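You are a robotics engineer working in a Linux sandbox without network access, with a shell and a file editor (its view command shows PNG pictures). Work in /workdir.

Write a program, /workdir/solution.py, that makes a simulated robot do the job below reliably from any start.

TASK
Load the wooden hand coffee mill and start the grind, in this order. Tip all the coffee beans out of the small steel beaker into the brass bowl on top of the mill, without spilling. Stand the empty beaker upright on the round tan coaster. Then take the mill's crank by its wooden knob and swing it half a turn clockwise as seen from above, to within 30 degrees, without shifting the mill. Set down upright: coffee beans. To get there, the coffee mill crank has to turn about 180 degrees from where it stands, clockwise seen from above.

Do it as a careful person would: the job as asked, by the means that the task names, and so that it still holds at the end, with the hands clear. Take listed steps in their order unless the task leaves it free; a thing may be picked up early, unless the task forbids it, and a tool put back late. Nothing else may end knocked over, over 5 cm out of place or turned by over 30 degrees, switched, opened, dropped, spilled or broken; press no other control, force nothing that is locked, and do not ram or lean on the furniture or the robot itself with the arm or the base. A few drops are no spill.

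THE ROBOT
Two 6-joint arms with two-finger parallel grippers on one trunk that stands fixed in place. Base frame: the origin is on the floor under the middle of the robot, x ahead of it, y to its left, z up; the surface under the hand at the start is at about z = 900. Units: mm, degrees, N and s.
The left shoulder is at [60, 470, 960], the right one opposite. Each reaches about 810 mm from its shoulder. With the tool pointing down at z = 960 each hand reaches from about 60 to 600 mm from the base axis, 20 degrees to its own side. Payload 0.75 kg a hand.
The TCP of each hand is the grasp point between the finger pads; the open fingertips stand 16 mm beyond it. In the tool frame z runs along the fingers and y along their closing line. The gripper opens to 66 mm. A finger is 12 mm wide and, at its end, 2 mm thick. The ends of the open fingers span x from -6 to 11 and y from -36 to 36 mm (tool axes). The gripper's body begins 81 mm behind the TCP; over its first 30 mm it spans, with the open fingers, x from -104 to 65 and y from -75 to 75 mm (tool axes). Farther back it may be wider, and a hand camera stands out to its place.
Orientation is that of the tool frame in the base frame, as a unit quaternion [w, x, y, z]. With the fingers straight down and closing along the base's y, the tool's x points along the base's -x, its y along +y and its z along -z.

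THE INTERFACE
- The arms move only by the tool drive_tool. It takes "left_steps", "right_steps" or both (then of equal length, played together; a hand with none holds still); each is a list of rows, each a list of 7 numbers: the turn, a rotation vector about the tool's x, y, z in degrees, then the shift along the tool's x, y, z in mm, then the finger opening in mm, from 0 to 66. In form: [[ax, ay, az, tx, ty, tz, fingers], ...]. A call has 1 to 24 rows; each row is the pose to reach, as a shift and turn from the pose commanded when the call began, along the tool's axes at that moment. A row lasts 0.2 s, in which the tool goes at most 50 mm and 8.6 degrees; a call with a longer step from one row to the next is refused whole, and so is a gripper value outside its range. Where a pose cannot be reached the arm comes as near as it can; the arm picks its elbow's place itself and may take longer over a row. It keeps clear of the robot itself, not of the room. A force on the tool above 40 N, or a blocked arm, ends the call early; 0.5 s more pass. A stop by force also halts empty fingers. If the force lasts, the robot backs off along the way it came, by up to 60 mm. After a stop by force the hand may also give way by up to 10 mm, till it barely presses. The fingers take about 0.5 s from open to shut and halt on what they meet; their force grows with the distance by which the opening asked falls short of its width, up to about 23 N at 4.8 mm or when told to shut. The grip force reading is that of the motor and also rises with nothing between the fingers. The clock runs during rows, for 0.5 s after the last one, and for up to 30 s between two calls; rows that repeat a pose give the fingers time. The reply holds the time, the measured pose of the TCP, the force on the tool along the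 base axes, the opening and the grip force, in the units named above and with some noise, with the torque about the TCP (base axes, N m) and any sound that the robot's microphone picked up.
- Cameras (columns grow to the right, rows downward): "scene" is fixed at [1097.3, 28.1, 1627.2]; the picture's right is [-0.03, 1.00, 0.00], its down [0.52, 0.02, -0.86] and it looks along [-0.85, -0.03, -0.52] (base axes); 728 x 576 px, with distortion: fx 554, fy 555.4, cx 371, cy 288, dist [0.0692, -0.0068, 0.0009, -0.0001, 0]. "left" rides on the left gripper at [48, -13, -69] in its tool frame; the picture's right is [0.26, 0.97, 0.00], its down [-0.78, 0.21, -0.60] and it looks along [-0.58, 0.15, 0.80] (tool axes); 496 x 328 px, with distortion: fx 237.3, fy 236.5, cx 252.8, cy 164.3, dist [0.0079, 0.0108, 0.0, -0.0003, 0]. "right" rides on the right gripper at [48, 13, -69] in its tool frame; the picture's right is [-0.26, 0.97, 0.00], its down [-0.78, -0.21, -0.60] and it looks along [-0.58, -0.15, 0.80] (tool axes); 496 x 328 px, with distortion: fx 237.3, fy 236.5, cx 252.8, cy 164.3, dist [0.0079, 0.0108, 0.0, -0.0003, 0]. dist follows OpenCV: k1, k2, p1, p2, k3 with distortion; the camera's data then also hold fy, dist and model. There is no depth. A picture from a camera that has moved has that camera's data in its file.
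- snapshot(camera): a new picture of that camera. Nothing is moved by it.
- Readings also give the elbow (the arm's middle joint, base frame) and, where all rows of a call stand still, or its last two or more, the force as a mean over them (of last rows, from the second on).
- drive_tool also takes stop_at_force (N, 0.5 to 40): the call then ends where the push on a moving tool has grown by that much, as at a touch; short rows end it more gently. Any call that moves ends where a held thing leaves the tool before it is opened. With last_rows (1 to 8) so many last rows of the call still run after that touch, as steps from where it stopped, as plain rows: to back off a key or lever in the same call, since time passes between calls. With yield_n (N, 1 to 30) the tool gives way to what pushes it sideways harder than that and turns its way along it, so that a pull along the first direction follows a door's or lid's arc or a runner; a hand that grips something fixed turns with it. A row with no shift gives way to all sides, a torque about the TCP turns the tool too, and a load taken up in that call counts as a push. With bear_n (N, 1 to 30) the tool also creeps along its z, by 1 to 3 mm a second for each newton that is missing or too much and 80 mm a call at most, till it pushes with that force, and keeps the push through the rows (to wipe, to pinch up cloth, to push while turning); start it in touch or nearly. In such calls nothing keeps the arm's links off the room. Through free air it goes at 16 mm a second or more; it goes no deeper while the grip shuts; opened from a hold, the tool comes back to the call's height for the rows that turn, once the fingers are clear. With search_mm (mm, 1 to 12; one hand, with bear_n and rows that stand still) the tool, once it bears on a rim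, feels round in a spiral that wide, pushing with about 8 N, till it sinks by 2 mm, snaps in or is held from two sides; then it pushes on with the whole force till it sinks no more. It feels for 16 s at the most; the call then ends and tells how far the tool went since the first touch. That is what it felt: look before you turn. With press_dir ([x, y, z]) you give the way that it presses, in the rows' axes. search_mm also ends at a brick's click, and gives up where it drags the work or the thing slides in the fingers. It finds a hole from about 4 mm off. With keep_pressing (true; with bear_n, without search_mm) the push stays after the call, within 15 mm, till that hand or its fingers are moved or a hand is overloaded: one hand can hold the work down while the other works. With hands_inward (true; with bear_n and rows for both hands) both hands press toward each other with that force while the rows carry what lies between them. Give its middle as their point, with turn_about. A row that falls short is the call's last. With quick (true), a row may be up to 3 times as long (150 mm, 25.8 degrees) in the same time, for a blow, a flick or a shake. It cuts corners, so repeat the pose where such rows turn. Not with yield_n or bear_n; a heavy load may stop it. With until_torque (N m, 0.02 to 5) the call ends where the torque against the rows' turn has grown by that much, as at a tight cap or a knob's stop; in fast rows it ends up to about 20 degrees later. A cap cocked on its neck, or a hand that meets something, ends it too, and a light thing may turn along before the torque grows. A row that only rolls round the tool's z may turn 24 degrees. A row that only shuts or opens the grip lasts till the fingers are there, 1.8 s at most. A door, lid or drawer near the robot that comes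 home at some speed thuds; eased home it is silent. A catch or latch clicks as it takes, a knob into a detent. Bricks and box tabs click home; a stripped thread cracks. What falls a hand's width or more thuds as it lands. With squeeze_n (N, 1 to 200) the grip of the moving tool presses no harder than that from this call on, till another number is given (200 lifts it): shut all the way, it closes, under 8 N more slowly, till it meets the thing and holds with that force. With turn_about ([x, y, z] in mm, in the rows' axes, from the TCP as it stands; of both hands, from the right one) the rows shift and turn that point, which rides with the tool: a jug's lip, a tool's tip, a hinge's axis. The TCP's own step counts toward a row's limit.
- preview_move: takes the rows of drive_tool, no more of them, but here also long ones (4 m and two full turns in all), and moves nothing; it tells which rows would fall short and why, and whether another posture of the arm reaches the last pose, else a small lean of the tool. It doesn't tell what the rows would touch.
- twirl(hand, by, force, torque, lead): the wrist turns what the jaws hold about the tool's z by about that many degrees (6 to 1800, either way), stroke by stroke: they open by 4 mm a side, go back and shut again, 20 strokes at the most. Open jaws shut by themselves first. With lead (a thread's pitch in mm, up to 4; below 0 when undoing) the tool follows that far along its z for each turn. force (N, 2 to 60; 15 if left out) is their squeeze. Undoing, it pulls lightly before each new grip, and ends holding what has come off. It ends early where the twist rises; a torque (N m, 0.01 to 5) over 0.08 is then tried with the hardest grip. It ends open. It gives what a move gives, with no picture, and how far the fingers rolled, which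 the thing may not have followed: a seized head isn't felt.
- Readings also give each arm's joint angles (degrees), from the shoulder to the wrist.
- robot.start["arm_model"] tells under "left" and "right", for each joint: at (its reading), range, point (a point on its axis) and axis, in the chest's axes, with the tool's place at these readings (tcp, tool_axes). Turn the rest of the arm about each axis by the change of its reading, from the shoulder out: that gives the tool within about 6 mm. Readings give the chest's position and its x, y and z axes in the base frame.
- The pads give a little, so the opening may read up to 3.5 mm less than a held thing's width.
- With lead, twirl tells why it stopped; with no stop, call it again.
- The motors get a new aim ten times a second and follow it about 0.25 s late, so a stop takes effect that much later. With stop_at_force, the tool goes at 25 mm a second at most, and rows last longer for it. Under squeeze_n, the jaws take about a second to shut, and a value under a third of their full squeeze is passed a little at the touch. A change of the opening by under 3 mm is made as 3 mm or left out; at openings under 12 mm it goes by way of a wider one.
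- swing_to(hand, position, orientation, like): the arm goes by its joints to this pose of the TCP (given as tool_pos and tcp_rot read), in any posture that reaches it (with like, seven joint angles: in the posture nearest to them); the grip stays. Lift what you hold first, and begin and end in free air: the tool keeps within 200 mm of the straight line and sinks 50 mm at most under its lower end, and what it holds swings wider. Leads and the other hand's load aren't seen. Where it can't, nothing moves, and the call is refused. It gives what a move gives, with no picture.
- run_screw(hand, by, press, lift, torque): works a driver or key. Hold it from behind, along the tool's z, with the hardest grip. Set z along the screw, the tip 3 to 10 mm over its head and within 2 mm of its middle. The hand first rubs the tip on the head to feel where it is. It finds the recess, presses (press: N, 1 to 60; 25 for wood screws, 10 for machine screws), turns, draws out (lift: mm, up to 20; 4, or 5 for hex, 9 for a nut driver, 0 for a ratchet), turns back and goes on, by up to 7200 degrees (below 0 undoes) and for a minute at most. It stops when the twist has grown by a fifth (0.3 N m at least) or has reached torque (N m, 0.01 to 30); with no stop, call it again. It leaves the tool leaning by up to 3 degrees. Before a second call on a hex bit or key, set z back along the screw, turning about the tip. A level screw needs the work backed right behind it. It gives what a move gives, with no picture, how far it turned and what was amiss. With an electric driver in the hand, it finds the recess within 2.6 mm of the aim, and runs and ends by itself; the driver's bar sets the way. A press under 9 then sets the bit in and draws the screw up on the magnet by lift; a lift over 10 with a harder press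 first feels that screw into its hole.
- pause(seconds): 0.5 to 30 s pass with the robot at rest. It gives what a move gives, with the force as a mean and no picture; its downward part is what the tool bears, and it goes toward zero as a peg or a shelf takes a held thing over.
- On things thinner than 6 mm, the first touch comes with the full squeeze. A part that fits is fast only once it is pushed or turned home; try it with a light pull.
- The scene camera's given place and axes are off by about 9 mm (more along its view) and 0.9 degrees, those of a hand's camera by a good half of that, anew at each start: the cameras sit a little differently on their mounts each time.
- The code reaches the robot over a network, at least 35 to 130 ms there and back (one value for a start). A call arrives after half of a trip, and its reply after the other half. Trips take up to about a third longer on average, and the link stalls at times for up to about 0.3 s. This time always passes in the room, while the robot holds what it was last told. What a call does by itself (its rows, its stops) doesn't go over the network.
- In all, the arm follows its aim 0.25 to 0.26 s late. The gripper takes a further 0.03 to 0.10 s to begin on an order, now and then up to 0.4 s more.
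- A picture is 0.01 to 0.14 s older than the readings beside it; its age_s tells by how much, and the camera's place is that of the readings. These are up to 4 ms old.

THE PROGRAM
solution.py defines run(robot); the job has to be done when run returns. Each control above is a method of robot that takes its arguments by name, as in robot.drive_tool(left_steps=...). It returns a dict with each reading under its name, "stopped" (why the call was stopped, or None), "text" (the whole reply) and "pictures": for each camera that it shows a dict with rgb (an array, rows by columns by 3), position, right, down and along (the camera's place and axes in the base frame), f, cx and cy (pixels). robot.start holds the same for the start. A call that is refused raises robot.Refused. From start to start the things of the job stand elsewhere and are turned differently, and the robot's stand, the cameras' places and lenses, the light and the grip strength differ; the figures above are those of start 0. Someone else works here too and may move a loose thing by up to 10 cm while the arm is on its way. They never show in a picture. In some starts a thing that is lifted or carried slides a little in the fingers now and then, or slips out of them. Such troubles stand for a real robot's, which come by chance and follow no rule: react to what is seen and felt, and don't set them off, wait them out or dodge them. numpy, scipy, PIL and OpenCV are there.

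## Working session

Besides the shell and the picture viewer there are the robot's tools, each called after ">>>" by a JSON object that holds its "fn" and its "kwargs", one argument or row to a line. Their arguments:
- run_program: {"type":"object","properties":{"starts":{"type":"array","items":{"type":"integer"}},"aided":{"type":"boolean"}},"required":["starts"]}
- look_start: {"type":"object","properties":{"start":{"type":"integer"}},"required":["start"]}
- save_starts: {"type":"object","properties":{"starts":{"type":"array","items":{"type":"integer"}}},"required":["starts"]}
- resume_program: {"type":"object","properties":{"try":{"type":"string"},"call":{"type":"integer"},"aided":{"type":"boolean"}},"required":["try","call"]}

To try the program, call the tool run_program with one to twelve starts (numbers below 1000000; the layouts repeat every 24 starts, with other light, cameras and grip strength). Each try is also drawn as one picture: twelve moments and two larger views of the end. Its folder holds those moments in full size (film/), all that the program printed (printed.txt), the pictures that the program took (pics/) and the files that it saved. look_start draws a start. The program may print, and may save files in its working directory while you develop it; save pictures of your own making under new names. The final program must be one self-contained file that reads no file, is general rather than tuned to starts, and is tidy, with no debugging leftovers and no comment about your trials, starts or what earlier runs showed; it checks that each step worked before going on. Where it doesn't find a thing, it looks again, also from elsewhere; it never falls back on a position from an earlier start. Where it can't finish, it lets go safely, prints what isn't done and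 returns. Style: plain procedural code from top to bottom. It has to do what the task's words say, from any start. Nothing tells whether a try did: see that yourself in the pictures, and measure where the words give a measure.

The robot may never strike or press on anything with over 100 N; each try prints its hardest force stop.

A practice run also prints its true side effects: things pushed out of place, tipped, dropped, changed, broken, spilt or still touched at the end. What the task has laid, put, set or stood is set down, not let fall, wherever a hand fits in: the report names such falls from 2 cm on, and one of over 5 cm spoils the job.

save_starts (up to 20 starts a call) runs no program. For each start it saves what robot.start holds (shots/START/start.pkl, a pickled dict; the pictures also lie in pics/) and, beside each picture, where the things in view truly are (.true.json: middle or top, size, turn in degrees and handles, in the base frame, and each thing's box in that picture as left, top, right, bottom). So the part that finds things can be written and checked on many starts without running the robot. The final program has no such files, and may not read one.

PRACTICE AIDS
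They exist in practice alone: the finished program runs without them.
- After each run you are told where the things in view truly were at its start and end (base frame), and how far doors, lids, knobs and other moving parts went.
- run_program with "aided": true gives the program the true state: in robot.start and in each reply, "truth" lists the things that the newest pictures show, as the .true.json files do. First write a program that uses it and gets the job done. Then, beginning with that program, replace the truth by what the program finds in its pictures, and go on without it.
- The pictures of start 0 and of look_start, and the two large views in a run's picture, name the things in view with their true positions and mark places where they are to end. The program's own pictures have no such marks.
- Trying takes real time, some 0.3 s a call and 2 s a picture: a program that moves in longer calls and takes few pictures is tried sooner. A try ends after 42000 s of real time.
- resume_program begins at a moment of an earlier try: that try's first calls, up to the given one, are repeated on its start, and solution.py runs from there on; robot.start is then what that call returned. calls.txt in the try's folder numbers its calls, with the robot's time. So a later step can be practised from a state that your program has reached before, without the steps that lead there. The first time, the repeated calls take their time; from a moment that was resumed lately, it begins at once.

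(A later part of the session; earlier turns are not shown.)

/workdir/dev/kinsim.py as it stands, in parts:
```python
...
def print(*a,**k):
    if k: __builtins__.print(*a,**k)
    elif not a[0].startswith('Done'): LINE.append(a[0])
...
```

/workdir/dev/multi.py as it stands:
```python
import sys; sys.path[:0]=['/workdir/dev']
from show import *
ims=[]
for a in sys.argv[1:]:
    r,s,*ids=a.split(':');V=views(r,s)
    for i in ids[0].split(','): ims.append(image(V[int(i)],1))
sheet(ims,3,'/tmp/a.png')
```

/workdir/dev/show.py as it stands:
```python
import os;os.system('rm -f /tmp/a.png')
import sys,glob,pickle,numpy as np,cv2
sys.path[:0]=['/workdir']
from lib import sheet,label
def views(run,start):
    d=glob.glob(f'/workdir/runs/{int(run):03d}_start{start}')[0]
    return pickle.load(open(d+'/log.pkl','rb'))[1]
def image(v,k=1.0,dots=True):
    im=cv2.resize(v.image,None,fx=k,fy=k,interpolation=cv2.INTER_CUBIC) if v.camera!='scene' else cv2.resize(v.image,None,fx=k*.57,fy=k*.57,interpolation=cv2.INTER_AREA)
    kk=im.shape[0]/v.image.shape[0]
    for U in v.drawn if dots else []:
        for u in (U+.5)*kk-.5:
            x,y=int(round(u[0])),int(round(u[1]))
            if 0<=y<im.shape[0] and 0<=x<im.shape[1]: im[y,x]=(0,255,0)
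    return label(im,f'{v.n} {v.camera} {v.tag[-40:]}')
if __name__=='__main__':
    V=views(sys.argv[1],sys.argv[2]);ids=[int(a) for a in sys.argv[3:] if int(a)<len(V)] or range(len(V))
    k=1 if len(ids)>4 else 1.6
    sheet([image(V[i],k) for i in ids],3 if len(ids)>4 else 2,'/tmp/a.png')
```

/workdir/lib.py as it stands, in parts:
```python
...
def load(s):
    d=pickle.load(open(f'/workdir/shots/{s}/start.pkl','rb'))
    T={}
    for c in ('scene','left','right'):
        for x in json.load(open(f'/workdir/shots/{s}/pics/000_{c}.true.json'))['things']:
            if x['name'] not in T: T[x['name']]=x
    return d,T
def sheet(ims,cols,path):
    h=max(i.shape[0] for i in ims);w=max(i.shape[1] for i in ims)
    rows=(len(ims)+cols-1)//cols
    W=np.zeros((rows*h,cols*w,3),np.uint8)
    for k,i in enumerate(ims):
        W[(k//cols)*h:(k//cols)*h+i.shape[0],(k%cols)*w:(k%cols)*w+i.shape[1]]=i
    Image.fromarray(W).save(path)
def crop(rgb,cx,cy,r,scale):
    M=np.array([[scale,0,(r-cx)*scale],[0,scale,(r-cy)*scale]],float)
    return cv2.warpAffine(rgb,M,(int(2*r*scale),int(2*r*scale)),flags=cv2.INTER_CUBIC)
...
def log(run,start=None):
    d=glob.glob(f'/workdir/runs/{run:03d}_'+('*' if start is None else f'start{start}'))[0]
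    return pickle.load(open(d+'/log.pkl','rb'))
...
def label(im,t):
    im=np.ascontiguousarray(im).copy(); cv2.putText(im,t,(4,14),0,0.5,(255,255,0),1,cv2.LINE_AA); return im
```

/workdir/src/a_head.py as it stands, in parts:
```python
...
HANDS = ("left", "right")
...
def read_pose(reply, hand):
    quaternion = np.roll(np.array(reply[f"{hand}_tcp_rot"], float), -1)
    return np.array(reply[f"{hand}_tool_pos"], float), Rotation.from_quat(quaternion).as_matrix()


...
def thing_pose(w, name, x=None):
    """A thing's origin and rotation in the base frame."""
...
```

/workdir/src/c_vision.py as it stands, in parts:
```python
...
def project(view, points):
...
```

```bash
cd /workdir && cat > dev/hold.py <<'E'
"""true pose of the held cup against the tool reading, call by call (aided runs)"""
import sys,glob,pickle
exec(open('/workdir/dev/off.py').read())
for a in sys.argv[1:]:
    r,s=a.split(':');d=glob.glob(f'/workdir/runs/{int(r):03d}_start{s}')[0]
    L,V=pickle.load(open(d+'/log.pkl','rb'));print('==',a);last=None
    for i,(n,kw,r) in enumerate(L):
        t=[t for t in (r.get('truth') or []) if 'bean' in t['name']]
        if not t or 'right_width' not in r: continue
        for h in HANDS:
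            if 35<r[h+'_width']<62 and r[h+'_finger_force']>8:
                p,R=read_pose(r,h);c=(np.array(t[0]['centre'])-p)@R
                if last is None or np.linalg.norm(c-last[0])>3 or abs(r[h+'_width']-last[1])>0.25:
                    print(i+1,n,h[0],f"t{r['time_s']:.0f} z{p[2]:.0f} w{r[h+'_width']} g{r[h+'_finger_force']}",c,'tilt',t[0].get('tilt'));last=c,r[h+'_width']
E
python dev/hold.py 17:0 17:2 17:3; grep "cup" runs/017_start3/log.txt | grep "adopt\|FAIL" | cut -c1-170
```

```text
== 17:0
22 drive_tool r t32 z943 w54.7 g23.1 [ 0.3 15.6  0.2] tilt 0
23 drive_tool r t33 z959 w54.4 g22.9 [ 0.2 14.1  0. ] tilt 1
24 drive_tool r t35 z998 w50.2 g23.3 [46.4 10.  17.3] tilt 21
25 swing_to r t38 z1066 w50.2 g22.5 [47.2  6.7 16.7] tilt 21
26 swing_to r t40 z1042 w50.2 g22.5 [52.6 -0.2 17.8] tilt 4
27 swing_to r t41 z1081 w50.2 g22.8 [59.3  3.6 21. ] tilt 21
31 drive_tool r t50 z1088 w50.2 g22.7 [47.1 -3.  17.1] tilt 33
34 drive_tool r t56 z1090 w50.2 g22.7 [44.8 -6.3 13.5] tilt 55
== 17:2
26 drive_tool r t36 z946 w54.5 g32.8 [ -3.3 -10.4  13.8] tilt 0
27 drive_tool r t38 z967 w55.4 g33.6 [  9.4 -10.9  21.6] tilt 21
30 swing_to r t43 z1053 w55.4 g32.9 [ 13.4 -10.7  21.6] tilt 20
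31 swing_to r t45 z1059 w55.4 g32.3 [16.3 -9.7 17.7] tilt 7
32 swing_to r t46 z1199 w55.4 g32.9 [21.7 -5.9 17.4] tilt 21
33 swing_to r t49 z1068 w54.7 g30.3 [ 5.9 -4.8  5.7] tilt 22
37 drive_tool r t60 z1101 w54.7 g30.3 [20.  -1.  11.2] tilt 41
40 drive_tool r t66 z1106 w54.7 g30.7 [19.3  2.2 14.8] tilt 69
43 drive_tool r t74 z1111 w54.7 g30.3 [15.1  5.2 17.3] tilt 97
44 drive_tool r t79 z1115 w54.7 g30.5 [ 8.5  7.4 19.6] tilt 125
47 drive_tool r t88 z1104 w54.7 g30.2 [18.8  2.7 15.1] tilt 69
48 drive_tool r t91 z1100 w54.7 g30.4 [19.9  0.3 12. ] tilt 45
51 drive_tool r t96 z1081 w54.7 g30.1 [11.6 -2.3  5.6] tilt 1
53 swing_to r t100 z1208 w54.7 g30.1 [17.1 -4.1  9.9] tilt 0
54 swing_to r t101 z1225 w54.7 g30.4 [19.5 -6.8  6.9] tilt 0
55 swing_to r t103 z1024 w54.7 g30.7 [ 19.4 -10.5   6.7] tilt 0
== 17:3
22 drive_tool r t33 z943 w54.5 g33.1 [  2.7 -15.4  -3.1] tilt 0
24 drive_tool r t37 z994 w54.5 g32.6 [  2.6 -11.7  -3.8] tilt 1
29 swing_to r t44 z1110 w54.5 g32.9 [ -1.3 -10.2  -9.3] tilt 1
34 drive_tool r t54 z1086 w54.3 g32.8 [ 7.  -2.8 -2.1] tilt 45
37 drive_tool r t60 z1101 w54.3 g33.2 [8.7 4.2 2.7] tilt 70
40 drive_tool r t68 z1112 w54.3 g32.9 [6.8 9.1 6.6] tilt 94
41 drive_tool r t74 z1126 w54.3 g32.8 [ 2.9 11.4  9.7] tilt 117
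43 pause r t79 z1130 w54.3 g32.8 [ 0.2 12.4 11.6] tilt 128
44 drive_tool r t84 z1101 w54.3 g32.7 [8.5 3.1 2. ] tilt 69
45 drive_tool r t87 z1088 w54.3 g32.7 [ 7.1 -3.  -3.1] tilt 44
48 drive_tool r t94 z1064 w54.3 g32.9 [ -0.7 -11.2  -9.2] tilt 1
51 swing_to r t101 z1120 w54.3 g32.6 [ 2.4 -4.8 -3.5] tilt 1
52 swing_to r t102 z1006 w53.8 g31.0 [  1.7 -12.1  -5.3] tilt 2
57 drive_tool r t110 z956 w52.8 g27.7 [  0.7 -13.2  -9.3] tilt 3
      adopt cup q0.91 share0.54 surprise0 at [ 365.3 -195.7  900.1] moved [ 365.3 -195.7    0.1] err [-9.7  5.3 -0.4] tilt 0/0 
      adopt cup q0.91 share1.00 surprise8 at [ 373.2 -196.5  900. ] moved [ 6.8  6.2 -0.1] err [-1.8  4.5 -0.5] tilt 0/0 
      adopt cup q0.87 share0.76 surprise1 at [ 375.  -197.   899.8] moved [ 1.   0.1 -0.3] err [-0.   4.  -0.7] tilt 0/0 
      adopt cup q0.92 share0.77 surprise0 at [ 375.1 -196.8  899.7] moved [ 0.2  0.3 -0.1] err [ 0.1  4.2 -0.8] tilt 0/0 
      adopt cup q0.86 share0.94 surprise0 at [ 556.6 -151.4 1024.3] moved [ 0.3  0.2 -0.9] err [-1.2  6.7 -0.2] tilt 0/1 [-0.1 -0.1  0.3  0.2 -0.2  0.4]
      adopt cup q0.74 share1.00 surprise2 at [ 556.  -155.  1055.1] moved [-0.1 -0.3 -1.6] err [-0.9  5.2 -1.9] tilt 45/45 [-0.1 -0.   0.2  0.4  0.1  0.7]
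      adopt cup q0.68 share0.87 surprise0 at [ 549.4 -135.6 1082.6] moved [1.  1.5 1.7] err [-0.7  6.3 -0.7] tilt 71/70 [ 0.5 -0.  -1.2 -1.  -0.4  0.6]
      adopt cup q0.72 share1.00 surprise2 at [ 556.5 -153.1 1056.2] moved [ 0.5 -0.6 -0.6] err [ 0.5  5.8 -2.5] tilt 45/44 [-2.7 -0.1 -2.4 -0.4 -0.5  0.5]
      adopt cup q0.88 share0.96 surprise9 at [297.1 121.  965.9] moved [-3.7 -0.5  3.8] err [-2.9  4.4 -0.7] tilt 2/2 [-1.4  0.  -0.8 -1.8  0.4 -0.7]
      adopt cup q0.79 share1.00 surprise1 at [300.3 119.6 907. ] moved [-0.7 -2.  -0. ] err [-1.7  6.6 -0.5] tilt 0/0 
```

>>> {"fn": "run_program", "kwargs": {
  "starts": [1,4,5,6,7,8],
  "aided": true
}}

```text
start 1: the program ran to its end; ended at 391 s after 241 calls; force stops 0; side effects: none; picture: runs/018_start1/film.png
truly, at the start (base frame, mm): coffee bean cup middle [522.0, -192.0, 943.0], turned 81.0 degrees; coffee mill middle [480.0, -33.0, 992.0], turned 119.0 degrees; coaster middle [332.0, 288.0, 903.0], turned 89.0 degrees; coffee mill crank middle [490.0, 21.0, 1113.0], turned to 40.0 degrees (shut 0.0, open 360.0); egg cup middle [358.0, -550.0, 924.0], turned 90.0 degrees; water jug middle [581.0, -442.0, 975.0], turned -100.0 degrees; kitchen scale tare button middle [569.0, 295.0, 919.0], slid to -0.0 (shut 0.0, open 2.0); wooden spoon middle [560.0, -690.0, 908.0], turned -87.0 degrees; kitchen scale middle [655.0, 350.0, 909.0], turned -90.0 degrees
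truly, at the end (base frame, mm): coffee bean cup middle [332.0, 290.0, 950.0], turned -147.0 degrees; coffee mill middle [480.0, -33.0, 992.0], turned 119.0 degrees; coaster middle [332.0, 288.0, 904.0], turned 88.0 degrees; coffee mill crank middle [474.0, -87.0, 1114.0], turned to 216.1 degrees (shut 0.0, open 360.0); egg cup middle [358.0, -550.0, 924.0], turned 90.0 degrees; water jug middle [581.0, -442.0, 975.0], turned -100.0 degrees; kitchen scale tare button middle [569.0, 295.0, 919.0], slid to -0.0 (shut 0.0, open 2.0); wooden spoon middle [560.0, -690.0, 908.0], turned -87.0 degrees
truly, parts that move: coffee mill crank turns from 0 (shut) to 360 (open) degrees: 40 at the start, 40 to 216.1 on the way, 216.1 at the end; kitchen scale tare button slides from 0 (shut) to 2 (open) mm: -0 at the start, -0 to -0 on the way, -0 at the end; soda maker button slides from 0 (shut) to 12 (open) mm: -0 at the start, -0 to -0 on the way, -0 at the end
Done: the beans are in the mill, the beaker stands on the coaster and the crank is turned.

start 4: the program ran to its end; ended at 216 s after 121 calls; force stops 0; side effects: none; picture: runs/018_start4/film.png
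truly, at the start (base frame, mm): coffee bean cup middle [327.0, -223.0, 943.0], turned 170.0 degrees; coffee mill middle [411.0, -54.0, 992.0], turned 68.0 degrees; coaster middle [374.0, 183.0, 903.0], turned -138.0 degrees; coffee mill crank middle [459.0, -28.0, 1113.0], turned to 40.0 degrees (shut 0.0, open 360.0); egg cup middle [330.0, -551.0, 924.0], turned 90.0 degrees; water jug middle [581.0, -392.0, 975.0], turned -100.0 degrees; kitchen scale tare button middle [569.0, 345.0, 919.0], slid to -0.0 (shut 0.0, open 2.0); wooden spoon middle [560.0, -640.0, 908.0], turned -87.0 degrees; kitchen scale middle [655.0, 400.0, 909.0], turned -90.0 degrees
truly, at the end (base frame, mm): coffee bean cup middle [373.0, 184.0, 950.0], turned -118.0 degrees; coffee mill middle [411.0, -54.0, 992.0], turned 68.0 degrees; coaster middle [374.0, 183.0, 904.0], turned -138.0 degrees; coffee mill crank middle [365.0, -83.0, 1114.0], turned to 216.2 degrees (shut 0.0, open 360.0); egg cup middle [330.0, -551.0, 924.0], turned 90.0 degrees; water jug middle [581.0, -392.0, 975.0], turned -100.0 degrees; wooden spoon middle [560.0, -640.0, 908.0], turned -87.0 degrees; kitchen scale middle [655.0, 400.0, 909.0], turned -90.0 degrees
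truly, parts that move: coffee mill crank turns from 0 (shut) to 360 (open) degrees: 40 at the start, 40 to 216.2 on the way, 216.2 at the end; kitchen scale tare button slides from 0 (shut) to 2 (open) mm: -0 at the start, -0 to -0 on the way, -0 at the end
Done: the beans are in the mill, the beaker stands on the coaster and the crank is turned.

start 5: the program ran to its end; ended at 224 s after 128 calls; force stops 0; side effects: none; picture: runs/018_start5/film.png
truly, at the start (base frame, mm): coffee bean cup middle [479.0, -284.0, 943.0], turned -25.0 degrees; coffee mill middle [413.0, -29.0, 992.0], turned 64.0 degrees; coaster middle [358.0, 194.0, 903.0], turned -167.0 degrees; coffee mill crank middle [463.0, -7.0, 1113.0], turned to 40.0 degrees (shut 0.0, open 360.0); egg cup middle [380.0, -622.0, 924.0], turned 90.0 degrees; water jug middle [631.0, -442.0, 975.0], turned -100.0 degrees; kitchen scale tare button middle [619.0, 295.0, 919.0], slid to -0.0 (shut 0.0, open 2.0)
truly, at the end (base frame, mm): coffee bean cup middle [355.0, 190.0, 950.0], turned -1.0 degrees; coffee mill middle [413.0, -29.0, 992.0], turned 64.0 degrees; coaster middle [358.0, 194.0, 904.0], turned -167.0 degrees; coffee mill crank middle [366.0, -56.0, 1113.0], turned to 213.7 degrees (shut 0.0, open 360.0); egg cup middle [380.0, -622.0, 924.0], turned 90.0 degrees; water jug middle [631.0, -442.0, 975.0], turned -100.0 degrees; kitchen scale tare button middle [619.0, 295.0, 919.0], slid to -0.0 (shut 0.0, open 2.0)
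truly, parts that move: coffee mill crank turns from 0 (shut) to 360 (open) degrees: 40 at the start, 39.8 to 213.7 on the way, 213.7 at the end; kitchen scale tare button slides from 0 (shut) to 2 (open) mm: -0 at the start, -0 to -0 on the way, -0 at the end
Done: the beans are in the mill, the beaker stands on the coaster and the crank is turned.

start 6: the program ran to its end; ended at 230 s after 133 calls; force stops 0; side effects: none; picture: runs/018_start6/film.png
truly, at the start (base frame, mm): coffee bean cup middle [306.0, -332.0, 943.0], turned -32.0 degrees; coffee mill middle [450.0, -64.0, 992.0], turned 84.0 degrees; coaster middle [292.0, 65.0, 903.0], turned -100.0 degrees; coffee mill crank middle [490.0, -26.0, 1113.0], turned to 40.0 degrees (shut 0.0, open 360.0); egg cup middle [330.0, -609.0, 924.0], turned 90.0 degrees; water jug middle [581.0, -442.0, 975.0], turned -100.0 degrees; kitchen scale tare button middle [569.0, 295.0, 919.0], slid to -0.0 (shut 0.0, open 2.0); wooden spoon middle [560.0, -690.0, 908.0], turned -87.0 degrees
truly, at the end (base frame, mm): coffee bean cup middle [290.0, 64.0, 950.0], turned 85.0 degrees; coffee mill middle [450.0, -65.0, 992.0], turned 83.0 degrees; coaster middle [292.0, 65.0, 904.0], turned -100.0 degrees; coffee mill crank middle [415.0, -106.0, 1113.0], turned to 213.7 degrees (shut 0.0, open 360.0); egg cup middle [330.0, -609.0, 924.0], turned 90.0 degrees; water jug middle [581.0, -442.0, 975.0], turned -100.0 degrees; kitchen scale tare button middle [569.0, 295.0, 919.0], slid to -0.0 (shut 0.0, open 2.0); wooden spoon middle [560.0, -690.0, 908.0], turned -87.0 degrees; kitchen scale middle [655.0, 350.0, 909.0], turned -90.0 degrees
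truly, parts that move: coffee mill crank turns from 0 (shut) to 360 (open) degrees: 40 at the start, 40 to 213.7 on the way, 213.7 at the end; kitchen scale tare button slides from 0 (shut) to 2 (open) mm: -0 at the start, -0 to -0 on the way, -0 at the end; soda maker button slides from 0 (shut) to 12 (open) mm: -0 at the start, -0 to -0 on the way, -0 at the end
Done: the beans are in the mill, the beaker stands on the coaster and the crank is turned.

start 7: the program ran to its end; ended at 546 s after 359 calls; force stops 0; side effects: none; picture: runs/018_start7/film.png
truly, at the start (base frame, mm): coffee bean cup middle [534.0, -281.0, 943.0], turned 163.0 degrees; coffee mill middle [480.0, -87.0, 992.0], turned 107.0 degrees; coaster middle [377.0, 112.0, 903.0], turned 61.0 degrees; coffee mill crank middle [502.0, -37.0, 1113.0], turned to 40.0 degrees (shut 0.0, open 360.0); egg cup middle [380.0, -606.0, 924.0], turned 90.0 degrees; water jug middle [631.0, -442.0, 975.0], turned -100.0 degrees; kitchen scale tare button middle [619.0, 295.0, 919.0], slid to -0.0 (shut 0.0, open 2.0)
truly, at the end (base frame, mm): coffee bean cup middle [376.0, 113.0, 950.0], turned 155.0 degrees; coffee mill middle [480.0, -87.0, 992.0], turned 107.0 degrees; coaster middle [377.0, 112.0, 904.0], turned 61.0 degrees; coffee mill crank middle [463.0, -139.0, 1113.0], turned to 215.0 degrees (shut 0.0, open 360.0); egg cup middle [380.0, -606.0, 924.0], turned 90.0 degrees; water jug middle [631.0, -442.0, 975.0], turned -100.0 degrees; kitchen scale tare button middle [619.0, 295.0, 919.0], slid to -0.0 (shut 0.0, open 2.0)
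truly, parts that move: coffee mill crank turns from 0 (shut) to 360 (open) degrees: 40 at the start, 40 to 215 on the way, 215 at the end; kitchen scale tare button slides from 0 (shut) to 2 (open) mm: -0 at the start, -0 to -0 on the way, -0 at the end; soda maker button slides from 0 (shut) to 12 (open) mm: -0 at the start, -0 to -0 on the way, -0 at the end
Trouble while trying to swing the crank half a turn: the crank does not follow the hand.
Done: the beans are in the mill, the beaker stands on the coaster and the crank is turned.

start 8: the program ran to its end; ended at 218 s after 121 calls; force stops 0; side effects: none; picture: runs/018_start8/film.png
truly, at the start (base frame, mm): coffee bean cup middle [393.0, -405.0, 943.0], turned 150.0 degrees; coffee mill middle [476.0, -131.0, 992.0], turned 102.0 degrees; coaster middle [410.0, 50.0, 903.0], turned 40.0 degrees; coffee mill crank middle [502.0, -83.0, 1113.0], turned to 40.0 degrees (shut 0.0, open 360.0); egg cup middle [330.0, -697.0, 924.0], turned 90.0 degrees; water jug middle [581.0, -442.0, 975.0], turned -100.0 degrees; kitchen scale tare button middle [569.0, 295.0, 919.0], slid to -0.0 (shut 0.0, open 2.0); wooden spoon middle [560.0, -690.0, 908.0], turned -87.0 degrees; coffee grounds box middle [492.0, -128.0, 940.0], turned 102.0 degrees; kitchen scale middle [655.0, 350.0, 909.0], turned -90.0 degrees
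truly, at the end (base frame, mm): coffee bean cup middle [410.0, 42.0, 950.0], turned -145.0 degrees; coffee mill middle [476.0, -131.0, 992.0], turned 102.0 degrees; coaster middle [410.0, 50.0, 904.0], turned 40.0 degrees; coffee mill crank middle [453.0, -181.0, 1114.0], turned to 216.7 degrees (shut 0.0, open 360.0); egg cup middle [330.0, -697.0, 924.0], turned 90.0 degrees; water jug middle [581.0, -442.0, 975.0], turned -100.0 degrees; kitchen scale tare button middle [569.0, 295.0, 919.0], slid to -0.0 (shut 0.0, open 2.0); wooden spoon middle [560.0, -690.0, 908.0], turned -87.0 degrees; coffee grounds box middle [492.0, -128.0, 940.0], turned 102.0 degrees
truly, parts that move: coffee mill crank turns from 0 (shut) to 360 (open) degrees: 40 at the start, 40 to 216.7 on the way, 216.7 at the end; kitchen scale tare button slides from 0 (shut) to 2 (open) mm: -0 at the start, -0 to -0 on the way, -0 at the end; soda maker button slides from 0 (shut) to 12 (open) mm: -0 at the start, -0 to -0 on the way, -0 at the end
Done: the beans are in the mill, the beaker stands on the coaster and the crank is turned.
```

```bash
cd /workdir; cat > lg <<'E'
#!/bin/bash
# lg RUN START [grep pattern]
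f=$(printf "runs/%03d_start%d/log.txt" $1 $2)
sed 's/ miss\[[^]]*\] rot\[[^]]*\]//; s/ F\[[^]]*\]//; s/ true mill.*now/ now/; s/share/sh/; s/surprise/su/; s/  */ /g' $f | grep -E "${3:-.}" | cut -c1-${W:-150}
E
chmod +x lg; ./lg 18 7 "picture|crank|set_fingers" | sed -n '20,110p'
```

```text
 picture 16 left stand_on_coaster/take_cup/pick_cup
 picture 17 left stand_on_coaster/take_cup/pick_cup
93 t154.2 take_cup/pick_cup/set_fingers l n4 pos[385.4 87.2 947.9] q[-50 10 126 1 -21 3] w54.4 g32.7
 picture 18 right stand_on_coaster/inspect/look
109 t176.9 stand_on_coaster/set_down/set_fingers l n4 pos[376.1 108.8 947. ] q[-48 7 130 4 -22 0] w65.6 g0.1
 picture 19 left stand_on_coaster/inspect/look
 picture 20 right inspect_mill/inspect/look
 adopt crank q0.98 sh0.74 su1 at [ 416.1 -114.6 1124. ] moved [-91.6 -92.2 0. ] err 137.4 [-91.9 -91.6 0. ] now 40.0 203.8
 picture 21 right turn_crank/stroke
 poor crank q0.34 sh1.00 su1
 poor crank q0.48 sh1.00 su25
 poor crank q0.47 sh1.00 su25
 poor crank q0.43 sh1.00 su139
 FAIL crank q0.48 sh1.00 su25 at [ 416.1 -114.6 1124. ] moved [0. 0. 0.] err 137.4 [-91.9 -91.6 0. ] now 40.0 203.8
124 t198.7 turn_crank/stroke r n1 pos[ 386.9 -120.7 1185.1] q[ 56 5 68 -22 75 32] w66.0 g0.1
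 picture 22 right inspect_mill/inspect/look
 adopt crank q0.86 sh1.00 su0 at [ 419.7 -121.7 1124. ] moved [ 3.5 -7.1 0. ] err 144.0 [-88.3 -98.7 0. ] now 40.0 210.3
 picture 23 right turn_crank/stroke
 poor crank q0.26 sh1.00 su1
 poor crank q0.26 sh1.00 su114
 poor crank q0.33 sh1.00 su118
 poor crank q0.29 sh1.00 su64
 FAIL crank q0.26 sh1.00 su1 at [ 419.7 -121.7 1124. ] moved [0. 0. 0.] err 144.0 [-88.3 -98.7 0. ] now 40.0 210.3
135 t213.1 turn_crank/stroke r n1 pos[ 392.9 -133.5 1184.6] q[ 51 2 72 -14 71 18] w66.0 g0.1
 picture 24 right inspect_mill/inspect/look
 adopt crank q0.93 sh1.00 su1 at [ 416. -114.2 1124. ] moved [-3.6 7.7 0. ] err 137.2 [-92. -91.2 0. ] now 40.0 203.5
 picture 25 right turn_crank/stroke
 poor crank q0.42 sh1.00 su1
 poor crank q0.45 sh1.00 su22
 poor crank q0.44 sh1.00 su22
 poor crank q0.49 sh1.00 su107
 FAIL crank q0.42 sh1.00 su1 at [ 416. -114.2 1124. ] moved [0. 0. 0.] err 137.2 [-92. -91.2 0. ] now 40.0 203.5
144 t226.4 turn_crank/stroke r n1 pos[ 386.8 -119.6 1185.4] q[ 56 5 68 -22 75 32] w66.0 g0.1
 picture 26 right inspect_mill/inspect/look
 adopt crank q0.87 sh1.00 su0 at [ 419.9 -121.9 1124. ] moved [ 3.9 -7.7 0. ] err 144.2 [-88.1 -98.9 0. ] now 40.0 210.6
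 picture 27 right turn_crank/stroke
 poor crank q0.25 sh1.00 su0
 poor crank q0.28 sh1.00 su113
 poor crank q0.27 sh1.00 su115
 poor crank q0.25 sh1.00 su64
 FAIL crank q0.25 sh1.00 su0 at [ 419.9 -121.9 1124. ] moved [0. 0. 0.] err 144.2 [-88.1 -98.9 0. ] now 40.0 210.6
155 t240.7 turn_crank/stroke r n1 pos[ 393.4 -133.3 1184.6] q[ 51 2 72 -13 70 17] w66.0 g0.0
 picture 28 right inspect_mill/inspect/look
 adopt crank q0.88 sh1.00 su0 at [ 415.8 -113.9 1124. ] moved [-4.1 8.1 0. ] err 136.9 [-92.2 -90.9 0. ] now 40.0 203.3
 picture 29 right turn_crank/stroke
 poor crank q0.41 sh1.00 su1
 poor crank q0.49 sh1.00 su111
 poor crank q0.47 sh1.00 su20
 poor crank q0.37 sh1.00 su21
 FAIL crank q0.41 sh1.00 su1 at [ 415.8 -113.9 1124. ] moved [0. 0. 0.] err 136.9 [-92.2 -90.9 0. ] now 40.0 203.3
164 t253.8 turn_crank/stroke r n1 pos[ 386.7 -119.1 1185.9] q[ 56 5 68 -22 75 32] w66.0 g0.1
 picture 30 right inspect_mill/inspect/look
 adopt crank q0.84 sh1.00 su0 at [ 420.3 -122.5 1124. ] moved [ 4.4 -8.7 0. ] err 144.9 [-87.7 -99.5 0. ] now 40.0 211.3
 picture 31 right turn_crank/stroke
 poor crank q0.33 sh1.00 su0
 poor crank q0.26 sh1.00 su114
 poor crank q0.23 sh1.00 su117
 poor crank q0.27 sh1.00 su65
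 FAIL crank q0.33 sh1.00 su0 at [ 420.3 -122.5 1124. ] moved [0. 0. 0.] err 144.9 [-87.7 -99.5 0. ] now 40.0 211.3
175 t267.9 turn_crank/stroke r n1 pos[ 393.3 -135.4 1185.1] q[ 50 1 73 -13 70 17] w66.0 g0.1
 picture 32 right inspect_mill/inspect/look
 adopt crank q0.90 sh1.00 su2 at [ 416. -114.1 1124. ] moved [-4.3 8.5 0. ] err 137.2 [-92. -91.1 0. ] now 40.0 203.6
 picture 33 right turn_crank/stroke
 poor crank q0.46 sh1.00 su1
 poor crank q0.50 sh1.00 su104
 poor crank q0.46 sh1.00 su23
 poor crank q0.46 sh1.00 su23
 FAIL crank q0.46 sh1.00 su1 at [ 416. -114.1 1124. ] moved [0. 0. 0.] err 137.2 [-92. -91.1 0. ] now 40.0 203.6
184 t281.1 turn_crank/stroke r n1 pos[ 386.9 -120.4 1185.3] q[ 56 5 68 -22 75 32] w66.0 g0.0
 picture 34 right inspect_mill/inspect/look
 adopt crank q0.80 sh1.00 su0 at [ 419.7 -121.5 1124. ] moved [ 3.7 -7.3 0. ] err 143.9 [-88.3 -98.5 0. ] now 40.0 210.3
 picture 35 right turn_crank/stroke
 poor crank q0.28 sh1.00 su0
 poor crank q0.33 sh1.00 su111
 poor crank q0.26 sh1.00 su114
 poor crank q0.29 sh1.00 su66
 FAIL crank q0.28 sh1.00 su0 at [ 419.7 -121.5 1124. ] moved [0. 0. 0.] err 143.9 [-88.3 -98.5 0. ] now 40.0 210.3
195 t295.4 turn_crank/stroke r n1 pos[ 393.4 -133.4 1185. ] q[ 51 2 72 -13 71 17] w66.0 g0.1
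 picture 36 right inspect_mill/inspect/look
 adopt crank q0.87 sh1.00 su0 at [ 416.1 -114.5 1124. ] moved [-3.6 7.1 0. ] err 137.5 [-91.9 -91.5 0. ] now 40.0 203.9
 picture 37 right turn_crank/stroke
 poor crank q0.42 sh1.00 su1
 poor crank q0.45 sh1.00 su110
 poor crank q0.44 sh1.00 su20
 poor crank q0.51 sh1.00 su110
 FAIL crank q0.42 sh1.00 su1 at [ 416.1 -114.5 1124. ] moved [0. 0. 0.] err 137.5 [-91.9 -91.5 0. ] now 40.0 203.9
204 t308.3 turn_crank/stroke r n1 pos[ 387.1 -120.8 1185.7] q[ 56 5 68 -22 75 32] w66.0 g0.0
 picture 38 right inspect_mill/inspect/look
 adopt crank q0.87 sh1.00 su0 at [ 419.8 -121.6 1124. ] moved [ 3.6 -7.1 0. ] err 144.1 [-88.2 -98.6 0. ] now 40.0 210.5
 picture 39 right turn_crank/stroke
 poor crank q0.24 sh1.00 su0
```

```bash
cd /workdir && ./lg 18 1 "picture|FAIL|set_fingers|REFUSED" | head -90; python dev/hold.py 18:1 18:4 18:5 18:6 18:7 18:8 | awk '/==/{print;next}{if($6!=w){print;w=$6}}'
```

```text
 picture 0 scene load_mill/survey/find
 picture 1 scene load_mill/survey/find
 picture 2 scene load_mill/survey/find
 picture 3 left inspect_mill/inspect/look
 picture 4 left survey/inspect/look
 picture 5 right pick_cup/inspect/look
 picture 6 right load_mill/take_cup/pick_cup
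 picture 7 right pick_cup/inspect/look
 picture 8 right pick_cup/inspect/look
 picture 9 right load_mill/take_cup/pick_cup
 FAIL cup q0.45 sh0.74 su2 at [ 520.3 -190.8 899.2] moved [0. 0. 0.] err [ 0.3 0.2 -1.3] tilt 0/0 
 picture 10 right pick_cup/inspect/look
 picture 11 right load_mill/take_cup/pick_cup
 picture 12 right load_mill/take_cup/pick_cup
45 t60.2 take_cup/pick_cup/set_fingers r n4 pos[ 517.7 -188. 948.3] q[ 32 16 119 0 -22 3] w54.3 g29.0
49 swing_to REFUSED it found no way there; nothing moved
50 swing_to REFUSED it found no way there; nothing moved
 picture 13 left load_mill/pour/look
 picture 14 left load_mill/pour
 picture 15 left load_mill/pour
 picture 16 left load_mill/pour
82 t129.4 put_aside/set_down/set_fingers r n4 pos[325.2 173.3 944.6] q[68 41 70 -1 8 3] w65.7 g0.0
 picture 17 left pick_cup/inspect/look
 picture 18 left stand_on_coaster/hand_over/pick_cup
 picture 19 left stand_on_coaster/hand_over/pick_cup
97 t153.6 hand_over/pick_cup/set_fingers l n4 pos[317.9 167.7 951.1] q[-51 -6 148 -6 -30 0] w54.8 g29.1
101 swing_to REFUSED it found no way there; nothing moved
102 swing_to REFUSED it found no way there; nothing moved
 picture 20 right stand_on_coaster/inspect/look
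119 t180.6 stand_on_coaster/set_down/set_fingers l n4 pos[325.7 286.9 956.3] q[ -66 14 119 57 90 -142] w65.8 g0.0
 picture 21 left stand_on_coaster/inspect/look
 picture 22 right inspect_mill/inspect/look
 picture 23 right turn_crank/stroke
 picture 24 right turn_crank/stroke
137 t209.9 turn_crank/stroke/set_fingers r n4 pos[ 492.9 38.7 1134.5] q[49 26 61 1 27 2] w22.3 g3.7
139 t214.3 turn_crank/stroke/set_fingers r n4 pos[ 502.1 39.1 1130.3] q[ 52 29 58 -23 30 30] w65.5 g0.1
 picture 25 right inspect_mill/inspect/look
 picture 26 right turn_crank/stroke
 picture 27 right turn_crank/stroke
153 t236.9 turn_crank/stroke/set_fingers r n4 pos[ 501.2 37.8 1134.1] q[ 54 26 68 -58 20 64] w20.7 g3.6
155 t241.1 turn_crank/stroke/set_fingers r n4 pos[ 522.1 28.4 1127.9] q[ 58 36 52 -70 46 78] w65.7 g0.1
 picture 28 right inspect_mill/inspect/look
 picture 29 right turn_crank/stroke
 picture 30 right turn_crank/stroke
169 t263.8 turn_crank/stroke/set_fingers r n4 pos[ 517.8 29.9 1130.3] q[ 44 33 48 17 42 -17] w22.6 g3.4
171 t267.8 turn_crank/stroke/set_fingers r n4 pos[ 538.7 13.1 1124. ] q[ 49 33 49 -19 40 25] w65.8 g0.1
 picture 31 right inspect_mill/inspect/look
 picture 32 right turn_crank/stroke
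 picture 33 right turn_crank/stroke
185 t290.8 turn_crank/stroke/set_fingers r n4 pos[ 534.9 11.6 1132.4] q[ 39 32 52 36 39 -37] w23.2 g1.3
187 t294.0 turn_crank/stroke/set_fingers r n4 pos[ 539.4 6.3 1127.2] q[ 40 30 56 28 33 -28] w66.0 g0.0
 picture 34 right inspect_mill/inspect/look
 picture 35 right turn_crank/stroke
 picture 36 right turn_crank/stroke
200 t316.4 turn_crank/stroke/set_fingers r n4 pos[ 540.4 5.8 1132.4] q[ 42 32 49 16 41 -15] w23.1 g3.1
202 t322.0 turn_crank/stroke/set_fingers r n4 pos[ 549. -46.5 1127.3] q[ 51 32 51 -46 54 57] w65.5 g0.1
 picture 37 right inspect_mill/inspect/look
 picture 38 right turn_crank/stroke
 picture 39 right turn_crank/stroke
215 t342.6 turn_crank/stroke/set_fingers r n4 pos[ 548.1 -46.4 1135.3] q[ 44 24 62 -16 35 22] w23.4 g1.9
217 t348.1 turn_crank/stroke/set_fingers r n4 pos[ 517.4 -90.7 1131. ] q[ 55 30 52 -57 73 76] w66.0 g0.1
 picture 40 right inspect_mill/inspect/look
 picture 41 right turn_crank/stroke
 picture 42 right turn_crank/stroke
231 t371.1 turn_crank/stroke/set_fingers r n4 pos[ 519.8 -92.5 1130.6] q[ 22 32 54 68 74 -76] w23.4 g3.1
233 t376.9 turn_crank/stroke/set_fingers r n4 pos[ 467.9 -105.5 1126.1] q[ 36 2 100 65 18 -67] w65.7 g0.0
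 picture 43 right inspect_mill/inspect/look
== 18:1
45 drive_tool r t60 z948 w54.3 g29.0 [ 4.4 -3.2  2.9] tilt 0
49 swing_to r t67 z1030 w53.5 g27.3 [ 5.1 -2.3  0. ] tilt 9
74 drive_tool r t123 z952 w52.6 g24.4 [ 1.6 -1.6 -4.6] tilt 9
95 drive_tool l t154 z951 w54.8 g29.1 [ 4.6 -1.1 10.2] tilt 0
== 18:4
23 drive_tool r t31 z951 w54.6 g22.9 [ 6.7 -6.3  4.3] tilt 0
27 swing_to r t38 z1043 w54.5 g23.0 [ 6.1 -0.7  2.5] tilt 31
29 swing_to r t42 z1067 w54.6 g23.6 [ 0.1 -5.1 -2.1] tilt 0
39 drive_tool r t64 z1107 w54.5 g22.9 [2.7 3.2 4.4] tilt 83
44 drive_tool r t85 z1090 w54.2 g22.0 [ 0.4 -1.   0. ] tilt 43
50 swing_to r t96 z1204 w53.9 g21.6 [-3.6 -1.  -0.6] tilt 1
== 18:5
25 drive_tool r t32 z951 w54.6 g33.0 [7.8 6.1 3.7] tilt 0
51 swing_to r t93 z1199 w53.0 g27.8 [4.7 1.4 0.6] tilt 3
== 18:6
35 drive_tool r t44 z947 w54.4 g32.6 [ 7.5  7.9 -6.2] tilt 0
39 swing_to r t51 z1034 w54.2 g33.0 [ 1.   8.2 -1.3] tilt 36
40 swing_to r t53 z1185 w53.2 g29.0 [-0.8  8.1 -4.1] tilt 0
51 drive_tool r t77 z1096 w52.2 g32.5 [ -9.5  -6.  -14.3] tilt 95
55 drive_tool r t93 z1090 w51.8 g31.9 [-11.8  -1.4 -10.2] tilt 73
62 swing_to r t108 z1192 w51.7 g31.0 [-7.1 10.6 -4.8] tilt 7
== 18:7
31 drive_tool r t43 z949 w53.2 g33.1 [  6.5 -13.4   1.6] tilt 0
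91 drive_tool l t154 z948 w54.4 g32.7 [-0.6  4.4 -3.3] tilt 0
== 18:8
27 swing_to r t38 z1043 w54.3 g32.8 [ 4.6 -5.9  5.8] tilt 34
29 swing_to r t42 z1063 w54.4 g33.2 [-3.9 -4.4 -5.4] tilt 1
33 drive_tool r t52 z1086 w54.3 g33.2 [5.2 0.1 0.6] tilt 45
```

```bash
cd /workdir && python dev/multi.py 18:7:3,20,22,21,23 18:1:23,24,26,27; ./lg 18 1 "adopt crank|stroke/glide r n2|stopped" | head -40;  ./lg 18 7 "adopt crank" | awk 'NR==1||NR>15' | head -12
```

```text
 adopt crank q1.61 sh1.00 su1 at [ 496.1 37.8 1124. ] moved [-59.7 70.1 0. ] err 1.1 [3.1 1.8 0. ] now 40.0 80.4
 adopt crank q1.06 sh0.56 su0 at [ 495.1 39.8 1124. ] moved [ 0.5 -0.2 0. ] err -0.1 [2.1 3.8 0. ] now 40.0 79.2
 adopt crank q0.80 sh1.00 su0 at [ 494.9 39.7 1124. ] moved [-0.2 -0.1 0. ] err 0.1 [1.9 3.7 0. ] now 40.0 79.4
 adopt crank q0.74 sh1.00 su2 at [ 495.2 39.9 1124. ] moved [0.3 0.2 0. ] err -0.1 [2.2 3.9 0. ] now 40.0 79.3
138 t212.3 turn_crank/stroke/glide r n9 pos[ 502.8 38.5 1130.5] q[ 52 29 58 -24 30 30] w20.8 g4.1 stopped=stopped in row 6 (right hand): the held thin
 adopt crank q1.04 sh0.50 su0 at [ 506.1 36.9 1124. ] moved [ 2.3 -0.8 0. ] err -2.7 [5.1 2.9 0. ] now 47.0 69.9
 adopt crank q0.73 sh1.00 su5 at [ 506.1 36.9 1124. ] moved [0. 0.1 0. ] err -2.6 [5.1 2.9 0. ] now 47.0 70.0
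 adopt crank q0.74 sh1.00 su1 at [ 505.9 36.9 1124. ] moved [-0.2 -0.1 0. ] err -2.5 [4.9 2.9 0. ] now 47.0 70.1
 adopt crank q1.00 sh0.50 su1 at [ 520.5 29.6 1124. ] moved [-2.1 1.4 0. ] err -0.5 [2.5 3.6 0. ] now 61.8 56.7
 adopt crank q0.84 sh1.00 su2 at [ 520.6 29.5 1124. ] moved [ 0.1 -0. 0. ] err -0.6 [2.6 3.5 0. ] now 61.8 56.7
 adopt crank q0.77 sh1.00 su1 at [ 520.6 29.6 1124. ] moved [0. 0.1 0. ] err -0.5 [2.6 3.6 0. ] now 61.8 56.7
 adopt crank q1.02 sh0.53 su2 at [ 537.8 13.4 1124. ] moved [-0.2 0.2 0. ] err -0.7 [2.8 3.4 0. ] now 81.4 37.3
 adopt crank q0.75 sh1.00 su1 at [ 537.9 13.1 1124. ] moved [ 0.1 -0.4 0. ] err -1.0 [2.9 3.1 0. ] now 81.4 37.1
 adopt crank q0.83 sh1.00 su1 at [ 537.8 12.9 1124. ] moved [-0.1 -0.2 0. ] err -1.0 [2.8 2.9 0. ] now 81.4 37.0
186 t292.4 turn_crank/stroke/glide r n16 pos[ 539.9 6.3 1127.6] q[ 40 30 56 28 33 -28] w22.5 g3.7 stopped=stopped in row 4 (right hand): the held thin
 adopt crank q1.03 sh0.56 su2 at [ 541.8 6.9 1124. ] moved [ 0.1 -0.1 0. ] err -0.5 [1.8 2.9 0. ] now 87.8 31.1
 adopt crank q0.80 sh1.00 su3 at [ 541.8 6.8 1124. ] moved [ 0. -0. 0.] err -0.6 [1.8 2.8 0. ] now 87.8 31.1
 adopt crank q0.80 sh1.00 su1 at [ 541.8 6.8 1124. ] moved [-0. -0.1 0. ] err -0.6 [1.8 2.8 0. ] now 87.8 31.1
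 adopt crank q1.35 sh1.00 su1 at [ 550.2 -44.7 1124. ] moved [0.2 0.8 0. ] err 0.7 [2.2 4.3 0. ] now 132.2 347.4
 adopt crank q0.85 sh1.00 su0 at [ 550.1 -44.9 1124. ] moved [-0.1 -0.2 0. ] err 0.4 [2.1 4.1 0. ] now 132.2 347.2
 adopt crank q0.79 sh1.00 su2 at [ 550. -45.2 1124. ] moved [-0.2 -0.3 0. ] err 0.3 [2. 3.8 0. ] now 132.2 347.1
 adopt crank q1.62 sh0.59 su0 at [ 517.6 -89.6 1124. ] moved [-0.8 -0.5 0. ] err -1.9 [-0.4 2.4 0. ] now 176.9 300.9
 adopt crank q0.93 sh1.00 su2 at [ 517.8 -89.6 1124. ] moved [0.2 0.1 0. ] err -1.7 [-0.2 2.4 0. ] now 176.9 301.1
 adopt crank q0.90 sh1.00 su0 at [ 517.7 -89.7 1124. ] moved [-0.1 -0.1 0. ] err -1.7 [-0.3 2.3 0. ] now 176.9 301.1
 adopt crank q1.95 sh1.00 su0 at [ 473. -99.3 1124. ] moved [ 2.1 -0.3 0. ] err -0.4 [1. 3.7 0. ] now 216.1 263.0
 adopt crank q1.46 sh1.00 su0 at [ 511.6 -26.3 1124. ] moved [-43.1 64.3 0. ] err 0.7 [ 3.6 -3.3 0. ] now 40.0 67.0
 adopt crank q0.88 sh1.00 su2 at [ 416.1 -114.5 1124. ] moved [-4. 7.7 0. ] err 137.6 [-91.9 -91.5 0. ] now 40.0 203.9
 adopt crank q0.83 sh1.00 su0 at [ 419.6 -121.4 1124. ] moved [ 3.6 -6.9 0. ] err 144.0 [-88.4 -98.4 0. ] now 40.0 210.3
 adopt crank q0.91 sh1.00 su1 at [ 415.9 -114.2 1124. ] moved [-3.7 7.3 0. ] err 137.4 [-92.1 -91.2 0. ] now 40.0 203.7
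 adopt crank q0.81 sh1.00 su0 at [ 419.7 -121.5 1124. ] moved [ 3.7 -7.3 0. ] err 144.1 [-88.3 -98.5 0. ] now 40.0 210.4
 adopt crank q0.93 sh1.00 su0 at [ 416. -114.5 1124. ] moved [-3.7 7.2 0. ] err 137.6 [-92. -91.5 0. ] now 40.0 203.9
 adopt crank q0.80 sh0.69 su3 at [ 508.3 -22.1 1124. ] moved [92.3 92.4 0. ] err -0.2 [0.3 0.9 0. ] now 40.0 66.1
 adopt crank q0.80 sh1.00 su2 at [ 508.4 -22.1 1124. ] moved [ 0.1 -0. 0. ] err -0.3 [0.4 0.9 0. ] now 40.0 66.1
 adopt crank q0.81 sh1.00 su1 at [ 508.3 -22.2 1124. ] moved [-0.1 -0.1 0. ] err -0.3 [0.3 0.8 0. ] now 40.0 66.1
 adopt crank q0.97 sh0.82 su1 at [ 549.3 -77.3 1124. ] moved [-0. 0.3 0. ] err -0.1 [0.3 0.7 0. ] now 99.0 7.3
 adopt crank q0.74 sh1.00 su2 at [ 549.3 -77.5 1124. ] moved [ 0. -0.2 0. ] err -0.2 [0.3 0.5 0. ] now 99.0 7.2
 adopt crank q0.77 sh1.00 su1 at [ 549.3 -77.4 1124. ] moved [-0. 0.1 0. ] err -0.2 [0.3 0.6 0. ] now 99.0 7.2
```

View /tmp/a.png

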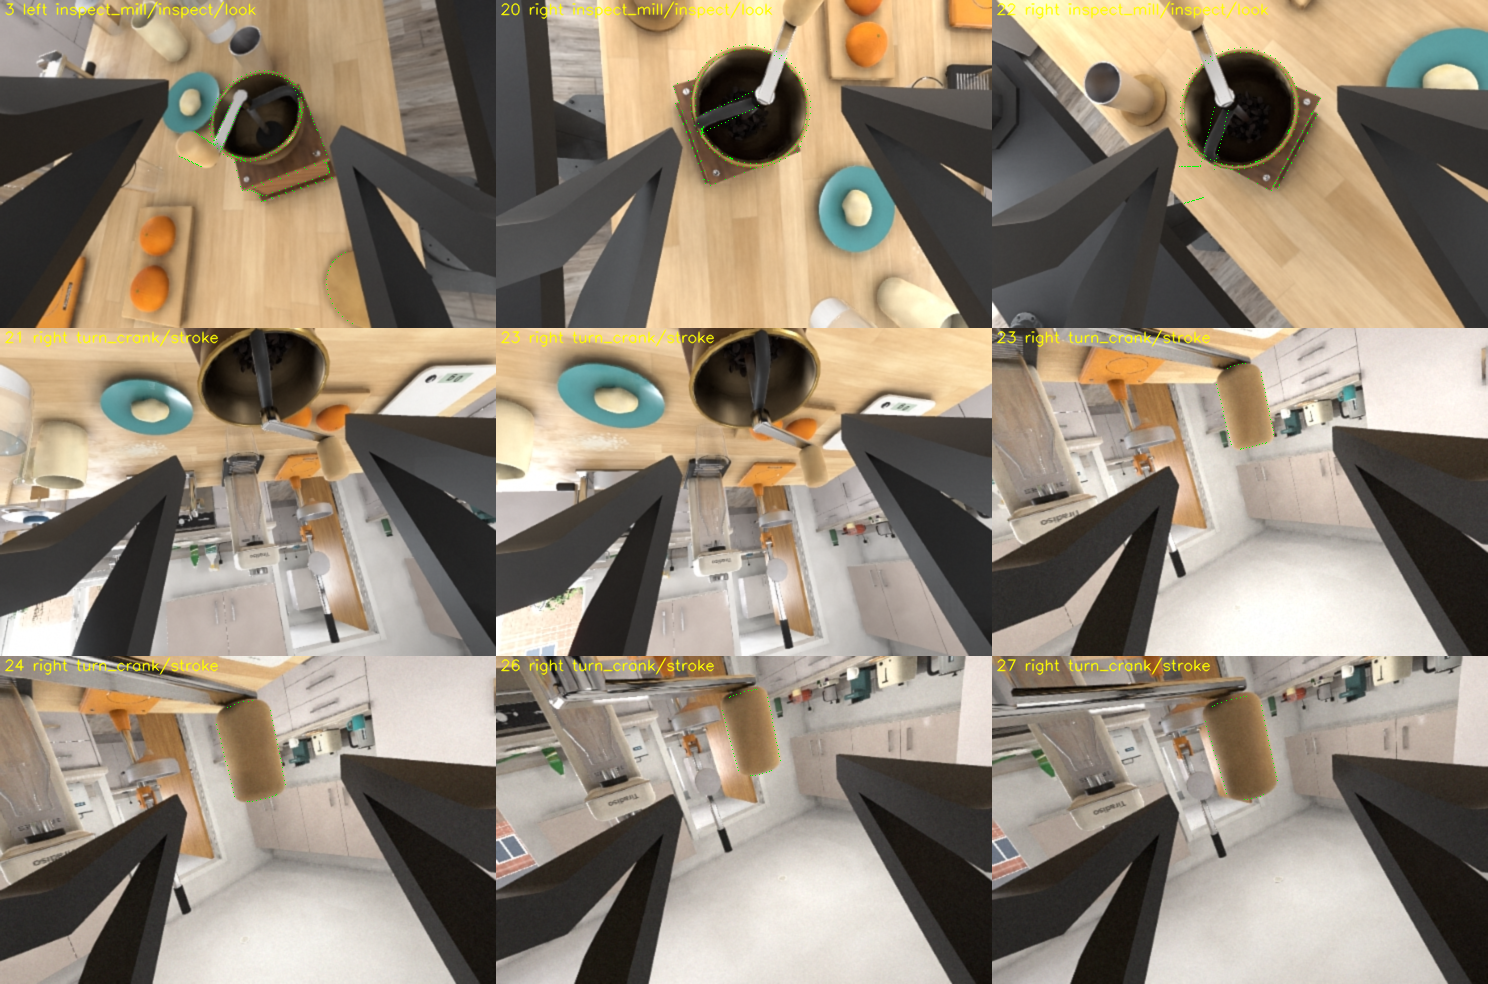

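```bash
cd /workdir && cat > dev/t20.py <<'E'
exec(open('/workdir/dev/off.py').read())
ims=[]
for a in sys.argv[1:]:
    r,s=a.split(':');d=glob.glob(f'/workdir/runs/{int(r):03d}_start{s}')[0]
    V=pickle.load(open(d+'/log.pkl','rb'))[1]
    P=[v for v in V if v.tag.endswith('/pour') and v.camera!=v.state.holder]
    for v in P[:3]:
        w=v.state;foot,rot=thing_pose(w,'cup');c=project(v,foot+rot[:,2]*65)
        ims.append(label(crop(v.image,c[0],c[1],50,1.6),f'{a} {v.n}'))
sheet(ims,9,'/tmp/a.png')
E
python dev/t20.py 17:2 17:3 18:1 18:4 18:5 18:6 18:7 18:8
```

```text
(no output)
```

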